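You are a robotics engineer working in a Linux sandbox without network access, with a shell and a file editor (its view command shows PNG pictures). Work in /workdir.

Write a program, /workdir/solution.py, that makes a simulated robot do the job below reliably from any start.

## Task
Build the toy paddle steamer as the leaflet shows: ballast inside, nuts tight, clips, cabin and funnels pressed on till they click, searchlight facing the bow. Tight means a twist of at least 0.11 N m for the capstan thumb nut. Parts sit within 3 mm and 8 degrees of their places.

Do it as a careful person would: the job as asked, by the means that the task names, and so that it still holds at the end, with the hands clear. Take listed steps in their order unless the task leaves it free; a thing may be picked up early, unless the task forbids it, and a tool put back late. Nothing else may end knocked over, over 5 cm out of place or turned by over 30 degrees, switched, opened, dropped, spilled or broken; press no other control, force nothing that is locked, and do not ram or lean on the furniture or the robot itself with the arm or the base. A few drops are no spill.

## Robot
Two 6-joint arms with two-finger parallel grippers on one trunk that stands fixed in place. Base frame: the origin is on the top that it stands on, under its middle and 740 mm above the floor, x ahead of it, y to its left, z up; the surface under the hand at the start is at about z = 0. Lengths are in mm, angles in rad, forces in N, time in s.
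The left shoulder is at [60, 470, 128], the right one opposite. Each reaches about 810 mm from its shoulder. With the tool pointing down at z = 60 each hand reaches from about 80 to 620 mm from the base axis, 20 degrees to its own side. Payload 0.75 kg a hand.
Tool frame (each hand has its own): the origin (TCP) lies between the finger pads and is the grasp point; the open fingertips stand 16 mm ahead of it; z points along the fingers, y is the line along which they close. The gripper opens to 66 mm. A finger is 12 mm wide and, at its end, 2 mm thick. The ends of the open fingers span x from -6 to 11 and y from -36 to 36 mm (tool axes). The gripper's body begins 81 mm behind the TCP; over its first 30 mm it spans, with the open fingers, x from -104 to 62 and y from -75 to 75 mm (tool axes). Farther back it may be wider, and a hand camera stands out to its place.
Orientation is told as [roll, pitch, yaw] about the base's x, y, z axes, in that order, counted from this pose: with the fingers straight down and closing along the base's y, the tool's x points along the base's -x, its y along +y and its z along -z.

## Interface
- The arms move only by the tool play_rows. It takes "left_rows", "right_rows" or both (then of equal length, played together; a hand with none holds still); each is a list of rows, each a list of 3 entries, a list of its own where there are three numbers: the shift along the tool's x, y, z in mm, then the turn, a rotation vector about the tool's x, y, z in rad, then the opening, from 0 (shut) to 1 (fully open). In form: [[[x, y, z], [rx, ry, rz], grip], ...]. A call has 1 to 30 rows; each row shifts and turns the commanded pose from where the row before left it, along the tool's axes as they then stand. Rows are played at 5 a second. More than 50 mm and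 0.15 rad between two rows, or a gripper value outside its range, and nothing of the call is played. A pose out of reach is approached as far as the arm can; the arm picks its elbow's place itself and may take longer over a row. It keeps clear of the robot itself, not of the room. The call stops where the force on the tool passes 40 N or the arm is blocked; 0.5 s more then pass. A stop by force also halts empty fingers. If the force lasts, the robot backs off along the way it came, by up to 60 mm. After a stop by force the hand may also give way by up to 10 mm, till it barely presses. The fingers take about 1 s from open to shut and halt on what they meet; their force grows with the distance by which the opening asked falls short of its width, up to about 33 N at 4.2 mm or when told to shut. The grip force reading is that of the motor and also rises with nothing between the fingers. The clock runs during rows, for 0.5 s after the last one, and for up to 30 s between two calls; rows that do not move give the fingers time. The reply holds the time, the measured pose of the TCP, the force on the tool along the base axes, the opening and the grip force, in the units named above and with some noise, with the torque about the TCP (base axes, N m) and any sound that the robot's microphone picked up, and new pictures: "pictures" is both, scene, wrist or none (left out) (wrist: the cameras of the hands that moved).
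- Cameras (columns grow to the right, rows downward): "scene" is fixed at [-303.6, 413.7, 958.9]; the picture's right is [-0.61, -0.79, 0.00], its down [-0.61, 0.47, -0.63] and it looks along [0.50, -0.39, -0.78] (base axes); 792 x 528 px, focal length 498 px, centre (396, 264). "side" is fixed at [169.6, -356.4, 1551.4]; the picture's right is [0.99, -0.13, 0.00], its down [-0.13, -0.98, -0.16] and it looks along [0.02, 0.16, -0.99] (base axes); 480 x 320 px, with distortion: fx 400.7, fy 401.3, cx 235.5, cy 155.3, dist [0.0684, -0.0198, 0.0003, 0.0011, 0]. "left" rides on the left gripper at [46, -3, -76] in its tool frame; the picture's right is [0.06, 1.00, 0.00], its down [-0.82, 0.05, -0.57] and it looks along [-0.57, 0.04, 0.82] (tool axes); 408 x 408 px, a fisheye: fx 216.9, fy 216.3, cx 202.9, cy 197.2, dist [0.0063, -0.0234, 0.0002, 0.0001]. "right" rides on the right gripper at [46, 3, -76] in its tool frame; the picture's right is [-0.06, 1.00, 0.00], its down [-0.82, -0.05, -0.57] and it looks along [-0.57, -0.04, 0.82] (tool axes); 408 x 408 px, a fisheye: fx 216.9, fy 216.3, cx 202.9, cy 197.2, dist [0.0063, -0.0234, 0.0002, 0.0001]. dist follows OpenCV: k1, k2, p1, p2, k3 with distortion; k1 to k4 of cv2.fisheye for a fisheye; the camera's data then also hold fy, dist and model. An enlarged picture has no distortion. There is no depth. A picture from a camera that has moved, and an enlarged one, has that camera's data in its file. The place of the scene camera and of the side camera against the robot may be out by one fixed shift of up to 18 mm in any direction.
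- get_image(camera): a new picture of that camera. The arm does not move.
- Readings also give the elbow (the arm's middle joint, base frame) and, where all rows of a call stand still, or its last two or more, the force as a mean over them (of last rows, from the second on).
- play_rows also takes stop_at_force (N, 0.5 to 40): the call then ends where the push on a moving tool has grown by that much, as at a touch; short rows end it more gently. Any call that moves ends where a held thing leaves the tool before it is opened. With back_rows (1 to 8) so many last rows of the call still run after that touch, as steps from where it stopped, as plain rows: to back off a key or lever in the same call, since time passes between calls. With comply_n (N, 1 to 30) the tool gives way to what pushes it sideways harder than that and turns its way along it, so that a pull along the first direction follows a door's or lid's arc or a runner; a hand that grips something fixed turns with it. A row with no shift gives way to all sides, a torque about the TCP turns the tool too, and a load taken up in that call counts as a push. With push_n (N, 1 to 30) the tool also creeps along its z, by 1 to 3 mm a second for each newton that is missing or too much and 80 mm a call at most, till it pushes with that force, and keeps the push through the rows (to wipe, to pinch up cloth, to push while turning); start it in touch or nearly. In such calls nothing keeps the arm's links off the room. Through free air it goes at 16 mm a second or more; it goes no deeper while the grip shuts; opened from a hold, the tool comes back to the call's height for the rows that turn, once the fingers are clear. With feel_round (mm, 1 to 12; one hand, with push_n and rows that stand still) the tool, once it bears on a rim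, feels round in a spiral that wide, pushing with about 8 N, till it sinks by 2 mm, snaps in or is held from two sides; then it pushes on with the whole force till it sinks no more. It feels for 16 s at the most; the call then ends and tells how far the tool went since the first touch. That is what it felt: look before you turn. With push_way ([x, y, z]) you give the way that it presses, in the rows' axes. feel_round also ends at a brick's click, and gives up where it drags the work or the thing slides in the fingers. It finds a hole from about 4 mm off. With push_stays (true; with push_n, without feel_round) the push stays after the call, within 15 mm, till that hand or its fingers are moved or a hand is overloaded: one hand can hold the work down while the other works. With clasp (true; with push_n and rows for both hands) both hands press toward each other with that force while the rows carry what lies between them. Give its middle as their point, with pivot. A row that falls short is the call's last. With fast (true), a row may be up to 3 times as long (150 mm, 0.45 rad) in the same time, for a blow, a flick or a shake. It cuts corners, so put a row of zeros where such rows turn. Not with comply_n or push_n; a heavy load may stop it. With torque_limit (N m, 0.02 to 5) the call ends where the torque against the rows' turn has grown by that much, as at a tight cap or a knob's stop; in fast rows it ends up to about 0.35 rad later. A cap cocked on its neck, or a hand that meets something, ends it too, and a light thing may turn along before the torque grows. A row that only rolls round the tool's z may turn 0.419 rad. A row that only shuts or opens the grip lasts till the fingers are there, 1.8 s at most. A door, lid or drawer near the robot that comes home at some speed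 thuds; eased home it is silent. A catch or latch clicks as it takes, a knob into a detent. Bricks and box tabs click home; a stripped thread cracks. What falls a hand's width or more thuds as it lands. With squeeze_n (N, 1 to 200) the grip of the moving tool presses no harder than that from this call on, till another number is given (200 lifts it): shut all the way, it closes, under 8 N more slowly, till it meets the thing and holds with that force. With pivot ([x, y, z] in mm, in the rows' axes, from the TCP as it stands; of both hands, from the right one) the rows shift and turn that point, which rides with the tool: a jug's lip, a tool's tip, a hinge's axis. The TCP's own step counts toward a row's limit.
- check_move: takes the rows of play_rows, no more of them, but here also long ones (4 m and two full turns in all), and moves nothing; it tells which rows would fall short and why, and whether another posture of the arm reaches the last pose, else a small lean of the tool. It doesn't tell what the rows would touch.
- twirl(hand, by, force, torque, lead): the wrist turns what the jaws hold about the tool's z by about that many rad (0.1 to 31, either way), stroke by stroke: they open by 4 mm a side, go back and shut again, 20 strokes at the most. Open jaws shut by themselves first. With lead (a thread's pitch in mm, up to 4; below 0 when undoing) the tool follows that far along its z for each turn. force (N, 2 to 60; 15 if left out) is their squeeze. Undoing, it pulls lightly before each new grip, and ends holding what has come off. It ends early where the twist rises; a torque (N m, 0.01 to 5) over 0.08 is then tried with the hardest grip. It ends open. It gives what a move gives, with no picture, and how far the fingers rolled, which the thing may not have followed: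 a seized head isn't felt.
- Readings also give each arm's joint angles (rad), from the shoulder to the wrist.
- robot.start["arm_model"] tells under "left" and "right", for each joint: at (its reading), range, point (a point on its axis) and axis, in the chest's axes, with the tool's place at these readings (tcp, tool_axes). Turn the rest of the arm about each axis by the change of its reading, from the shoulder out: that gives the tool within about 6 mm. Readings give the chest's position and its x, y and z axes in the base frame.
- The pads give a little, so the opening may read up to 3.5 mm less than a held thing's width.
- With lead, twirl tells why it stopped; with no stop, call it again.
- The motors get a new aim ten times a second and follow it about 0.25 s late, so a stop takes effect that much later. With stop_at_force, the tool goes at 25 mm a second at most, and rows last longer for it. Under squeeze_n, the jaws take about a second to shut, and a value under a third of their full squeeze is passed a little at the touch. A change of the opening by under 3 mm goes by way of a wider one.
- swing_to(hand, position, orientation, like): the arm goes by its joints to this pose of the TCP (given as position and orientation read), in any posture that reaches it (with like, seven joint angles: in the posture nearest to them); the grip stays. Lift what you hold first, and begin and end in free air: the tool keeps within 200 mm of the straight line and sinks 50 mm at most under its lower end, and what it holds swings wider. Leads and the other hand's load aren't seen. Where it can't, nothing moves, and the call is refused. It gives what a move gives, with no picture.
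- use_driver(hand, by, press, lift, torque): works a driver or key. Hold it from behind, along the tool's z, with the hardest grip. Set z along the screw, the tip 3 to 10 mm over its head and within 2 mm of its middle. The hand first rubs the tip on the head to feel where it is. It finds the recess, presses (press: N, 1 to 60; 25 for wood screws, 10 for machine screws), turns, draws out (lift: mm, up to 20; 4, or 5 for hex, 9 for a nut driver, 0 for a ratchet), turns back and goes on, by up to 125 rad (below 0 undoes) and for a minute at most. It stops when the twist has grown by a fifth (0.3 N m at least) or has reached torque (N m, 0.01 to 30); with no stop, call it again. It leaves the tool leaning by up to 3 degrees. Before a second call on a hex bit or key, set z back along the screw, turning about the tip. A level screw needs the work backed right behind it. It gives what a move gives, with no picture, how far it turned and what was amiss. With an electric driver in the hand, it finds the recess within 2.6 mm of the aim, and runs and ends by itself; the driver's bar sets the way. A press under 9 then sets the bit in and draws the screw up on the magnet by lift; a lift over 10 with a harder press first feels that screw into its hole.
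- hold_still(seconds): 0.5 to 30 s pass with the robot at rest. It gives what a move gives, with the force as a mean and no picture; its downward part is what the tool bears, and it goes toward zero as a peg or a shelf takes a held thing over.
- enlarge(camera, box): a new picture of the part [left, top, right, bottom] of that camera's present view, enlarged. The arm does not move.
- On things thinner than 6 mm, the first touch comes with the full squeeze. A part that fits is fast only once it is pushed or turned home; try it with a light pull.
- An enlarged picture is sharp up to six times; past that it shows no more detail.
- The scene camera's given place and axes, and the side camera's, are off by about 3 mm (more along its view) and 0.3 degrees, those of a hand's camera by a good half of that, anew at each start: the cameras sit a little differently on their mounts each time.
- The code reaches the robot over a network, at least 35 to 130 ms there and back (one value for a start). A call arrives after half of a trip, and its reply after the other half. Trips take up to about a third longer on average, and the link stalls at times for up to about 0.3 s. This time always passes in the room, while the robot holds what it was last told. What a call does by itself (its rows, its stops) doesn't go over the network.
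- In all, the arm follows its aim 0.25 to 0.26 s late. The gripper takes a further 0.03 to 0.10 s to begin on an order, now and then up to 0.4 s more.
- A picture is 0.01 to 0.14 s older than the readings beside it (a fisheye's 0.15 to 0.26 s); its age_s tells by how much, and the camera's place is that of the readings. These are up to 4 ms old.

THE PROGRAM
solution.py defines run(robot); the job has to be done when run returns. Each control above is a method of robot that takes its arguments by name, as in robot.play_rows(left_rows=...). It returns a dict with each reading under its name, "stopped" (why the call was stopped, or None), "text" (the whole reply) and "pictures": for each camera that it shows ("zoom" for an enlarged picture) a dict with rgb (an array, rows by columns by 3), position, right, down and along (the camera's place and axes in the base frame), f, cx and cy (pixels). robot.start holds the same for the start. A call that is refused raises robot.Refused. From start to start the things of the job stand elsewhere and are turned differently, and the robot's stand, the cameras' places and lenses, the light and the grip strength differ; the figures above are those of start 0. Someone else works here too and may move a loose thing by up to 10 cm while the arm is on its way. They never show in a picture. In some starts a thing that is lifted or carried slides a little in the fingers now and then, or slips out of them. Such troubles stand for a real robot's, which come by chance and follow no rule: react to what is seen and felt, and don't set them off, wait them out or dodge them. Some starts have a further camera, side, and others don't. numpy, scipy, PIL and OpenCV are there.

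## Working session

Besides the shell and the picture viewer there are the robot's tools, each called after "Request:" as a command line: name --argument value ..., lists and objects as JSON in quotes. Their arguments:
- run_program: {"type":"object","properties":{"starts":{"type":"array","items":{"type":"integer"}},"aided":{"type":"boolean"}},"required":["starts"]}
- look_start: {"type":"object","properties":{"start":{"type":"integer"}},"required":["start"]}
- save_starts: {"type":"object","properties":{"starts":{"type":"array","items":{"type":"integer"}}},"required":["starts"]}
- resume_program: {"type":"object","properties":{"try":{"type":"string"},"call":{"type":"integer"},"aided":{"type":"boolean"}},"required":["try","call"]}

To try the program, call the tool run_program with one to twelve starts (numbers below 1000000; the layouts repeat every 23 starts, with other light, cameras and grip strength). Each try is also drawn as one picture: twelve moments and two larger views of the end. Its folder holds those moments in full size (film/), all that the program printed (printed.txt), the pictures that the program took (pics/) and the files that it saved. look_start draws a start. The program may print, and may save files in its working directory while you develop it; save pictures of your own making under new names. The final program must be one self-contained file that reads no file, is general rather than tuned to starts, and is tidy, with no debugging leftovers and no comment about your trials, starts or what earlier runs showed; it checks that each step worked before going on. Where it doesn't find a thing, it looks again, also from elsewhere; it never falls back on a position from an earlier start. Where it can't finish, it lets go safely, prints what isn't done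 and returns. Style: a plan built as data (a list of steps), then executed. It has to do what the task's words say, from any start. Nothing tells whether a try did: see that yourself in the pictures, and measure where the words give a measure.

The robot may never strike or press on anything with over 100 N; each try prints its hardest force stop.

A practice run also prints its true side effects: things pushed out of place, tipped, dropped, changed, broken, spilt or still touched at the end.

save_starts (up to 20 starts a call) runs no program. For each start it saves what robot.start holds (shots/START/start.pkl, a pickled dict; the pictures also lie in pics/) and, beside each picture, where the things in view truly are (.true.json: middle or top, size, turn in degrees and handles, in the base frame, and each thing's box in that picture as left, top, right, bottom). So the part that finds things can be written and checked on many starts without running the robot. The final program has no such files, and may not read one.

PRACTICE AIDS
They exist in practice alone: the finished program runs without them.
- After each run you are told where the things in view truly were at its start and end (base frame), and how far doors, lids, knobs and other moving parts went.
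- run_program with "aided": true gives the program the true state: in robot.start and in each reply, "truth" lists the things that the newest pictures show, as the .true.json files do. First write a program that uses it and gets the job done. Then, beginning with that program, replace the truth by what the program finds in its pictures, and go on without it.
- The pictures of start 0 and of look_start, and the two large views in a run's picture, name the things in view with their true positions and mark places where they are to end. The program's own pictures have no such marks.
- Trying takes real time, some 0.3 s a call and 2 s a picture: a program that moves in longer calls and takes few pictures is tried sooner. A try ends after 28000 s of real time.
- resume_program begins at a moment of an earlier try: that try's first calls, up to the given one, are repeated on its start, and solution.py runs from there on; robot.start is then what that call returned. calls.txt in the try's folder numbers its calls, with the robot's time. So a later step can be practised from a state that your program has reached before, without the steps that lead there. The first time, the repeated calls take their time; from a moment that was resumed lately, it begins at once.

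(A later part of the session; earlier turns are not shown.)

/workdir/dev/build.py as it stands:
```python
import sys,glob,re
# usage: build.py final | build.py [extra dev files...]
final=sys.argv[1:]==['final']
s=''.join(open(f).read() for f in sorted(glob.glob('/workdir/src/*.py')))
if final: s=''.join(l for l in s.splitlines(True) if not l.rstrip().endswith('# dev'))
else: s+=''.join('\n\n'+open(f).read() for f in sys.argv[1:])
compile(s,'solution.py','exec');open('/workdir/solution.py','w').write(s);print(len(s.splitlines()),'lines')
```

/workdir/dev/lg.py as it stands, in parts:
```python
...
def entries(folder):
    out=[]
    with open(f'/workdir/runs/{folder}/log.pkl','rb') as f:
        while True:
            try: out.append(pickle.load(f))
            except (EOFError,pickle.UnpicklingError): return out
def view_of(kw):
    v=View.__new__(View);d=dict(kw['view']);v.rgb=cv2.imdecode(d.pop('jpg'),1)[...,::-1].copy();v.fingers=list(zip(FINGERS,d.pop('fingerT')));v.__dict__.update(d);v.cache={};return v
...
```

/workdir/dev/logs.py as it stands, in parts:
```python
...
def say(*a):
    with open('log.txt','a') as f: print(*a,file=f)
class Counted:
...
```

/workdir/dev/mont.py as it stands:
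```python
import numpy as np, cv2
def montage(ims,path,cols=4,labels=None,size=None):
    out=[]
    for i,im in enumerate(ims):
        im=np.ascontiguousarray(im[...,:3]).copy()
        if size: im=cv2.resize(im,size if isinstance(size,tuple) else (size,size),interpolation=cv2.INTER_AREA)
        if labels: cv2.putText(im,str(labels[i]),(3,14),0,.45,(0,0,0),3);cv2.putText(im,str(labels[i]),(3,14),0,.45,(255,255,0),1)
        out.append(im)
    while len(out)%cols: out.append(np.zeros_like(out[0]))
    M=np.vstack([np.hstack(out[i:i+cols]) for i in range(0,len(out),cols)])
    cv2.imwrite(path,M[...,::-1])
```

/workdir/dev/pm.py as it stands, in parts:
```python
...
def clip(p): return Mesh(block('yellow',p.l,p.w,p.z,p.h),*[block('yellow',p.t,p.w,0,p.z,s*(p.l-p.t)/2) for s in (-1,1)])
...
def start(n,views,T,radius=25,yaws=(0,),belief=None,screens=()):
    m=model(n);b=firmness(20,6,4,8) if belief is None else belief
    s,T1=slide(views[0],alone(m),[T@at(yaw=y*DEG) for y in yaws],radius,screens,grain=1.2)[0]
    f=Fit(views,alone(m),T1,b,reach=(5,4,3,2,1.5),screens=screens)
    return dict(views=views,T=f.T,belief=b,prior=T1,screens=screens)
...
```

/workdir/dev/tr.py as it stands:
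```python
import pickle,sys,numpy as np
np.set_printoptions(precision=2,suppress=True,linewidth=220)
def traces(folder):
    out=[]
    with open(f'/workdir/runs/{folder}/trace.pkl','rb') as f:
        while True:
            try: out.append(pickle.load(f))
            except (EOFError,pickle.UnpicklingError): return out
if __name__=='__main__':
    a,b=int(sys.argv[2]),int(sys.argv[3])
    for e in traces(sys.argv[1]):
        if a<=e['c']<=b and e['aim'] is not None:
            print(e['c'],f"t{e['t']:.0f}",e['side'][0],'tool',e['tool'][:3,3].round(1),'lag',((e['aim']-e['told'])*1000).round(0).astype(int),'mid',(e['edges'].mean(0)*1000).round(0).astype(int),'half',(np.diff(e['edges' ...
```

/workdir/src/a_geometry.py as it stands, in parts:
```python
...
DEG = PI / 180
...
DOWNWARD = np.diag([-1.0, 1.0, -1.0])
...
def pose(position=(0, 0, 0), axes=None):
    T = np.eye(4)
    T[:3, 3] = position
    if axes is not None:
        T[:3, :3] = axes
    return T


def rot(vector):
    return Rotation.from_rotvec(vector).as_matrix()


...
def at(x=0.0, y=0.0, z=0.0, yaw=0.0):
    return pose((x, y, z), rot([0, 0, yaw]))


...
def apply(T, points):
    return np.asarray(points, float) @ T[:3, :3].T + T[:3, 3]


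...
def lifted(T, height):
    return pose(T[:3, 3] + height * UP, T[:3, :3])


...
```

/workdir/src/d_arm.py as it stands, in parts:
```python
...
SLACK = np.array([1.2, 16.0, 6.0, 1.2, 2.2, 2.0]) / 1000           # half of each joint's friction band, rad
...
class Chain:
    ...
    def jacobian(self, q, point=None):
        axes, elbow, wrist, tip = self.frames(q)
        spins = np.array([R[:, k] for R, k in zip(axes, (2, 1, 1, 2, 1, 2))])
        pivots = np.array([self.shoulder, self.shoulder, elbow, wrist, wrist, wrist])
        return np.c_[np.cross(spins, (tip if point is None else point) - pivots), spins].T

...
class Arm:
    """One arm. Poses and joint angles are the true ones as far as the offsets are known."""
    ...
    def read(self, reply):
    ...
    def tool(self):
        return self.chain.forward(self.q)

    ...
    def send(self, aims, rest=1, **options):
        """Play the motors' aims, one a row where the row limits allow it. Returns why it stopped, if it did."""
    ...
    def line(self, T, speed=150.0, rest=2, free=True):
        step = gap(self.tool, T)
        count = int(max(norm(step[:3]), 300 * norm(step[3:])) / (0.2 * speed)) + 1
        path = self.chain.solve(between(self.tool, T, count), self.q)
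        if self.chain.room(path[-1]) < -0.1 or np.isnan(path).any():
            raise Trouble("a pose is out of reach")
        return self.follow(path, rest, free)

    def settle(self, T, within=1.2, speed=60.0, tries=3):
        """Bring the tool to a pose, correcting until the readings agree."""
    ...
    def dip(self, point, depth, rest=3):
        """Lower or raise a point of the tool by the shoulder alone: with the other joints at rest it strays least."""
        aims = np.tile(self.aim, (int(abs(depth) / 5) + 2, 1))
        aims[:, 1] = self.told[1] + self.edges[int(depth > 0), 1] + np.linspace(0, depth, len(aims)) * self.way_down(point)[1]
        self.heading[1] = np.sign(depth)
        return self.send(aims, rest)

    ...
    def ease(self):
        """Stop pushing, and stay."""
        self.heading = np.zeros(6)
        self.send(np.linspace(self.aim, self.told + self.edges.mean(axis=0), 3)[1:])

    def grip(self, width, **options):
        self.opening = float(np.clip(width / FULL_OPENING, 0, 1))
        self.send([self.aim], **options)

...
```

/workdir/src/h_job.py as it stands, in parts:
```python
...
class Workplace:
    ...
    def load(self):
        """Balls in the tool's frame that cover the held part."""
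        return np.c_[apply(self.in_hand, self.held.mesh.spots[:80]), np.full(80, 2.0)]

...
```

View /workdir/pics/m.png

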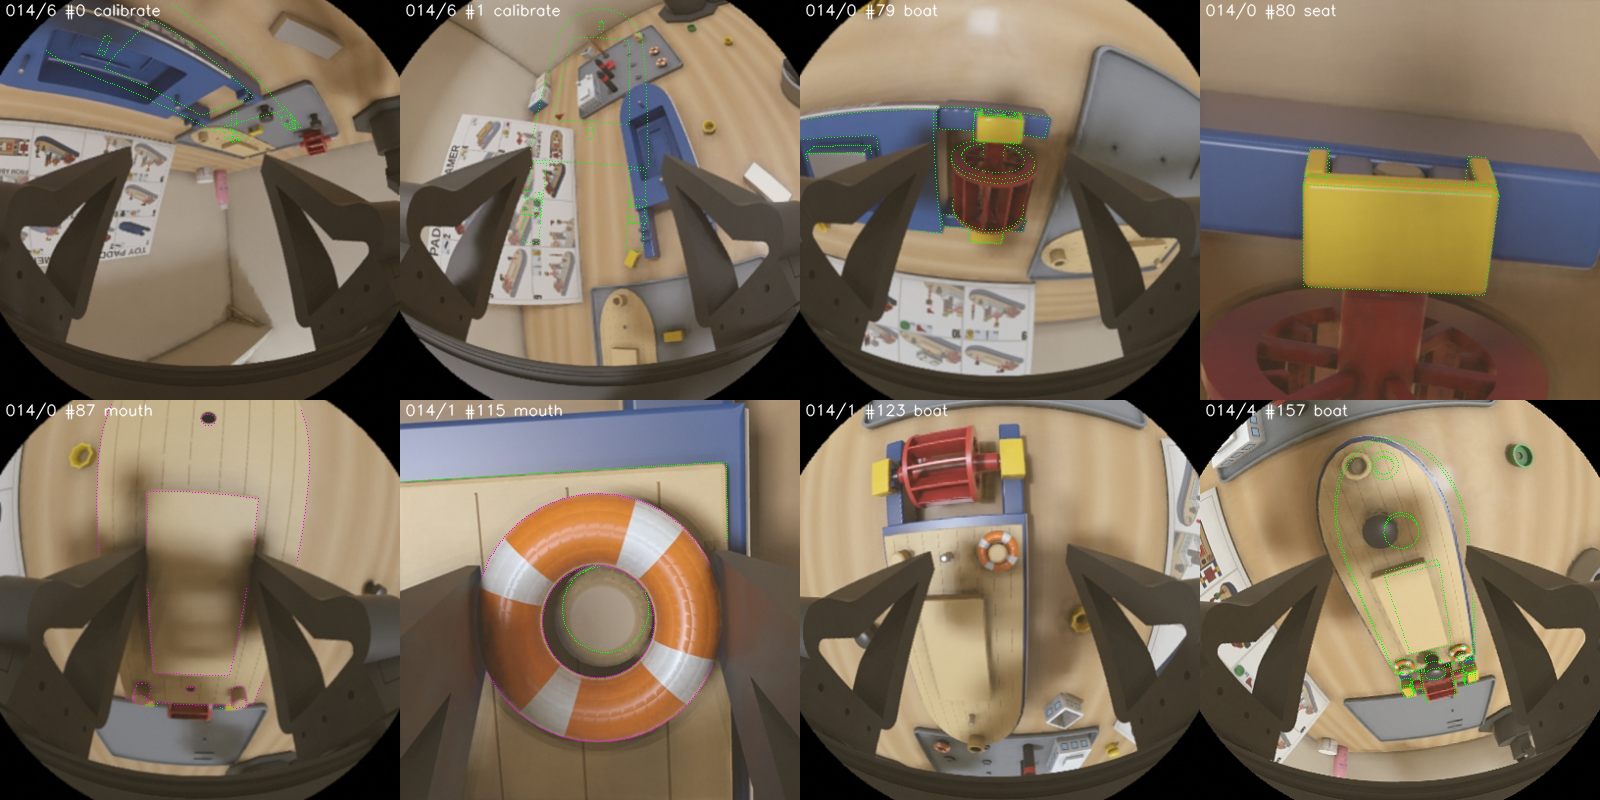

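```bash
cd /workdir; python3 dev/tr.py 014_start1 214 222 | cut -c1-200; cat > /tmp/a.py <<'E'
exec(open('/workdir/dev/lg.py').read())
E=entries('014_start1');tag,kw=E[123];v=view_of(kw)
print(v.T[:3,3],[(n,T[:3,3].round(1).tolist()) for n,T,s in kw['things']]);print(kw['T'])
tag,kw=E[111];v=view_of(kw)
print(v.T[:3,3],[(n,T[:3,3].round(1).tolist()) for n,T,s in kw['things']]);print(kw['T'])
E
python3 /tmp/a.py; sed -n '/^class Mesh/,/^def /p' src/a_geometry.py
```

```text
214 t380 l tool [267.5 161.6  70.9] lag [ 1  2 -7 -2  8 12] mid [-8 -3 -3  5  7 -3] half [ 2 19  8  2  2  1] F [ 0  0 -1] M [-0.02, 0.03, 0.05] w 26.7 33.0
215 t382 l tool [266.3 163.9  55.7] lag [-1 20 -6  1  8  3] mid [-8 -3 -3  5  7 -3] half [ 2 19  8  2  2  1] F [-3  2  1] M [-0.15, -0.12, -0.04] w 26.7 33.2
217 t384 l tool [265.  165.1  53. ] lag [-7 22  7 -1 12 -2] mid [-8 -3 -3  5  7 -3] half [ 2 19  8  2  2  1] F [ 3 -4  9] M [0.02, 0.06, 0.06] w 26.7 33.3
218 t386 l tool [263.8 166.6  51.6] lag [-8 41 16 -7 10 -2] mid [-8 -3 -3  5  7 -3] half [ 2 19  8  2  2  1] F [ 2 -2 16] M [-0.34, -0.27, -0.07] w 26.7 33.0
219 t388 l tool [262.9 167.3  50.1] lag [ -7  53  27 -13  13   2] mid [-8 -3 -3  5  7 -3] half [ 2 19  8  2  2  1] F [ 5 -6 30] M [-0.16, -0.14, 0.0] w 26.9 32.8
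220 t390 l tool [262.6 166.3  51.9] lag [ -6  72  41 -20  11   4] mid [-8 -3 -3  5  7 -3] half [ 2 19  8  2  2  1] F [-2 -1  7] M [0.13, 0.08, 0.01] w 26.9 33.1
221 t391 l tool [261.6 160.7  55.7] lag [11  2 12 -1 -2 -5] mid [0 0 0 0 0 0] half [ 1 16  6  1  2  2] F [-1  2 -6] M [-0.15, 0.02, 0.03] w 26.9 33.3
222 t392 l tool [261.2 159.7  57. ] lag [14  4 13 -5 -2  4] mid [0 0 0 0 0 0] half [ 1 16  6  1  2  2] F [ 1  0 -4] M [0.1, 0.09, -0.01] w 38.9 0.0
[nan nan nan] [('hull', [315.8, 27.5, 1.2]), ('paddle wheel', [310.8, 162.9, 7.9]), ('ballast', [316.3, 12.5, 9.2]), ('clip', [357.7, 164.6, 32.8]), ('clip', [263.7, 161.2, 32.4]), ('deck', [317.0, -11.5, 41.2]), ('life ring', [348.0, 98.7, 45.4])]
[[  0.04   1.    -0.   315.76]
 [ -1.     0.04  -0.    27.5 ]
 [ -0.     0.     1.     1.21]
 [  0.     0.     0.     1.  ]]
[355.03 110.67 175.21] [('hull', [316.4, 26.3, 1.4]), ('paddle wheel', [313.0, 161.7, 7.4]), ('ballast', [316.9, 11.3, 9.5]), ('clip', [360.4, 163.1, 31.3]), ('clip', [266.4, 160.7, 33.0]), ('deck', [318.1, -12.5, 41.6])]
[[  0.04   1.    -0.   315.76]
 [ -1.     0.04  -0.    27.5 ]
 [ -0.     0.     1.     1.21]
 [  0.     0.     0.     1.  ]]
class Mesh:
    """Triangles (to hide and to paint), boxes (to keep clear of) and edge pieces (to match against pictures).

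    The edges of the vague lofts are not matched; rounding is the radius of the others' edges.
    """

    def __init__(self, *lofts, vague=(), rounding=0.0):
        self.rounding = rounding
        triangles, paint, edges = [], [], []
        self.boxes = np.array([(loops.min(axis=(0, 1)), loops.max(axis=(0, 1))) for loops, _ in (*lofts, *vague)])
        self.boxes = self.boxes[np.ptp(self.boxes, axis=1).min(axis=1) > 0.1]
        for number, (loops, colours) in enumerate((*lofts, *vague)):
            a, d = loops[:-1], loops[1:]
            b, c = np.roll(a, -1, axis=1), np.roll(d, -1, axis=1)
            normal = unit(np.cross(c - a, d - b))
            for corners in ((a, b, c), (a, c, d)):
                triangles.append(np.stack(corners, axis=2).reshape(-1, 3, 3))
                paint += [colour for colour in colours for _ in range(a.shape[1])]
            if number >= len(lofts):
                continue
            for k, ring in enumerate(loops):
                low, high = max(k - 1, 0), min(k, len(colours) - 1)
                marked = low == high or colours[low] != colours[high]
                edges.append((ring, np.roll(ring, -1, axis=0), normal[low], normal[high], marked))
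            for k in range(len(colours)):
                edges.append((a[k], d[k], normal[k], np.roll(normal[k], 1, axis=0), False))
        triangles = np.concatenate(triangles)
        normals = np.cross(triangles[:, 1] - triangles[:, 0], triangles[:, 2] - triangles[:, 0])
        solid = norm(normals) > 1e-6
        self.triangles, self.normals, self.paint = triangles[solid], unit(normals[solid]), np.array(paint)[solid]
        start, end, left, right = (np.concatenate([e[i] for e in edges]) for i in range(4))
        marked = np.concatenate([np.full(len(e[0]), e[4]) for e in edges])
        bend = np.sum(left * right, axis=1)
        faced = (norm(end - start) > 1e-6) & (norm(left) > 0.5) & (norm(right) > 0.5)
        keep = np.flatnonzero(faced & (marked | (bend < 0.99995)))
        pieces = np.ceil(norm(end - start)[keep] / 4).astype(int)
        self.source = index = np.repeat(keep, pieces)
        self.share = 1 / np.repeat(pieces, pieces)
        self.begin = np.concatenate([np.arange(n) / n for n in pieces])
        self.ends = start, end
        self.run = (end - start)[index] * self.share[:, None]
        self.start = start[index] + (end - start)[index] * self.begin[:, None]
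        self.left, self.right, self.sharp = left[index], right[index], (marked | (bend < 0.72))[index]
        convex = (np.sum(np.cross(left, right) * (end - start), axis=1) < 0) & (bend < 0.72) & (bend > -0.5)
        self.core = (-(left + right) / np.maximum(1 + bend, 0.5)[:, None] * convex[:, None])[index]
        self.points = np.unique(self.triangles.reshape(-1, 3).round(3), axis=0)
        self.middle = (self.points.min(axis=0) + self.points.max(axis=0)) / 2
        self.radius = norm(self.points - self.middle).max()
        area, chance = norm(normals[solid]), np.random.default_rng(0)
        face = chance.choice(len(area), 500, p=area / area.sum())
        self.spots = np.sum(self.triangles[face] * chance.dirichlet([1, 1, 1], 500)[..., None], axis=1)
        self.spot_normals, self.spot_paint = self.normals[face], self.paint[face]

    def hides(self, eye, points):
        """Which of the points (own frame) lie behind this body, seen from the eye."""
        rays = points - eye
        reach = norm(rays)
        rays = rays / reach[:, None]
        along = rays @ (self.middle - eye)
        near = np.flatnonzero((along ** 2 + self.radius ** 2 > np.sum((self.middle - eye) ** 2))
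                              & (along - self.radius < reach))
        hidden = np.zeros(len(points), bool)
        if len(near):
            depth = np.sum((self.triangles[:, 0] - eye) * self.normals, axis=1)
            front = depth < 0
            corners = self.triangles[front] - eye
            rays = rays[near]
            inside = np.ones((len(near), len(corners)), bool)
            for i in range(3):
                inside &= rays @ np.cross(corners[:, i], corners[:, i - 1]).T >= 0
            ray, face = np.nonzero(inside)
            slope = np.sum(rays[ray] * self.normals[front][face], axis=1)
            hidden[near[ray[depth[front][face] / np.minimum(slope, -1e-9) < reach[near][ray] - 0.6]]] = True
        return hidden
```

```bash
cd /workdir; cat > /tmp/b.py <<'E'
exec(open('/workdir/dev/lib.py').read())
sys.path.insert(0,'/workdir/dev');from tr import traces
import types
for folder in ['014_start1','014_start5']:
  st=pickle.load(open(f'/workdir/runs/{folder}/start.pkl','rb'))
  trace=lambda a:None
  for side in('left','right'):
    arm=Arm(types.SimpleNamespace(start=st),side)
    es=[e for e in traces(folder) if e['side']==side and e['aim'] is not None and e['torque'] is not None]
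    tau=np.array([-arm.chain.jacobian(e['told']).T@np.r_[e['force']/1000,e['torque']] for e in es]);lag=np.array([e['aim']-e['told'] for e in es])
    ok=(np.abs(np.diff(lag,axis=0))<.2).all(1)
    dt,dl=np.diff(tau,axis=0)[ok],np.diff(lag,axis=0)[ok]
    out=[]
    for j in range(6):
        big=np.abs(dt[:,j])>np.percentile(np.abs(dt[:,j]),70)
        out.append(f'{np.median(dt[big,j]/(dl[big,j]+1e-9)):.1f} (r {np.corrcoef(dt[:,j],dl[:,j])[0,1]:.2f}, sd {np.std(dt[:,j]):.2f})')
    print(folder,side,out)
    if folder=='014_start1' and side=='left':
        for e,t,l in zip(es,tau,lag):
            if 214<=e['c']<=221: print(e['c'],t,l*1000)
E
python3 /tmp/b.py
```

```text
014_start1 left ['17.9 (r 0.05, sd 0.26)', '98.1 (r 0.42, sd 2.04)', '346.3 (r 0.39, sd 2.77)', '18.6 (r 0.23, sd 0.17)', '295.4 (r 0.05, sd 1.59)', '11.4 (r 0.02, sd 0.04)']
214 [ 0.12 -0.41 -0.21  0.14  0.05  0.05] [ 0.89  1.94 -6.59 -2.42  8.4  11.84]
215 [ 0.38  0.23 -0.82  0.15 -0.46 -0.02] [-1.21 20.26 -5.95  1.48  8.12  3.18]
217 [-0.21  3.57  4.12 -0.25  1.06  0.06] [-7.18 21.63  6.55 -0.75 11.5  -1.98]
218 [-0.26  6.54  5.61 -0.56  1.1  -0.03] [-7.55 41.04 16.04 -7.25  9.83 -1.63]
219 [-0.23 12.05 10.98 -0.78  1.99  0.02] [ -7.29  53.43  26.54 -13.17  12.85   2.45]
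220 [ 0.67  2.29  1.45  0.2  -0.15 -0.  ] [ -5.94  72.31  40.98 -19.67  10.58   4.12]
221 [-0.15 -2.1  -2.02  0.17 -0.3   0.05] [10.62  1.83 11.91 -1.21 -1.74 -5.02]
014_start1 right ['-204.9 (r 0.22, sd 0.76)', '11.6 (r -0.04, sd 2.20)', '198.4 (r 0.15, sd 3.81)', '22.6 (r 0.30, sd 0.15)', '412.2 (r 0.37, sd 3.04)', '-14.1 (r 0.27, sd 0.04)']
014_start5 left ['101.5 (r 0.35, sd 0.40)', '98.5 (r 0.56, sd 2.07)', '385.4 (r 0.35, sd 2.42)', '24.2 (r 0.28, sd 0.13)', '-179.8 (r -0.02, sd 1.43)', '8.5 (r 0.03, sd 0.04)']
014_start5 right ['65.6 (r 0.12, sd 0.26)', '86.6 (r 0.38, sd 1.99)', '283.5 (r 0.43, sd 2.65)', '22.2 (r 0.14, sd 0.11)', '-79.9 (r 0.00, sd 1.61)', '-4.8 (r -0.06, sd 0.04)']
```

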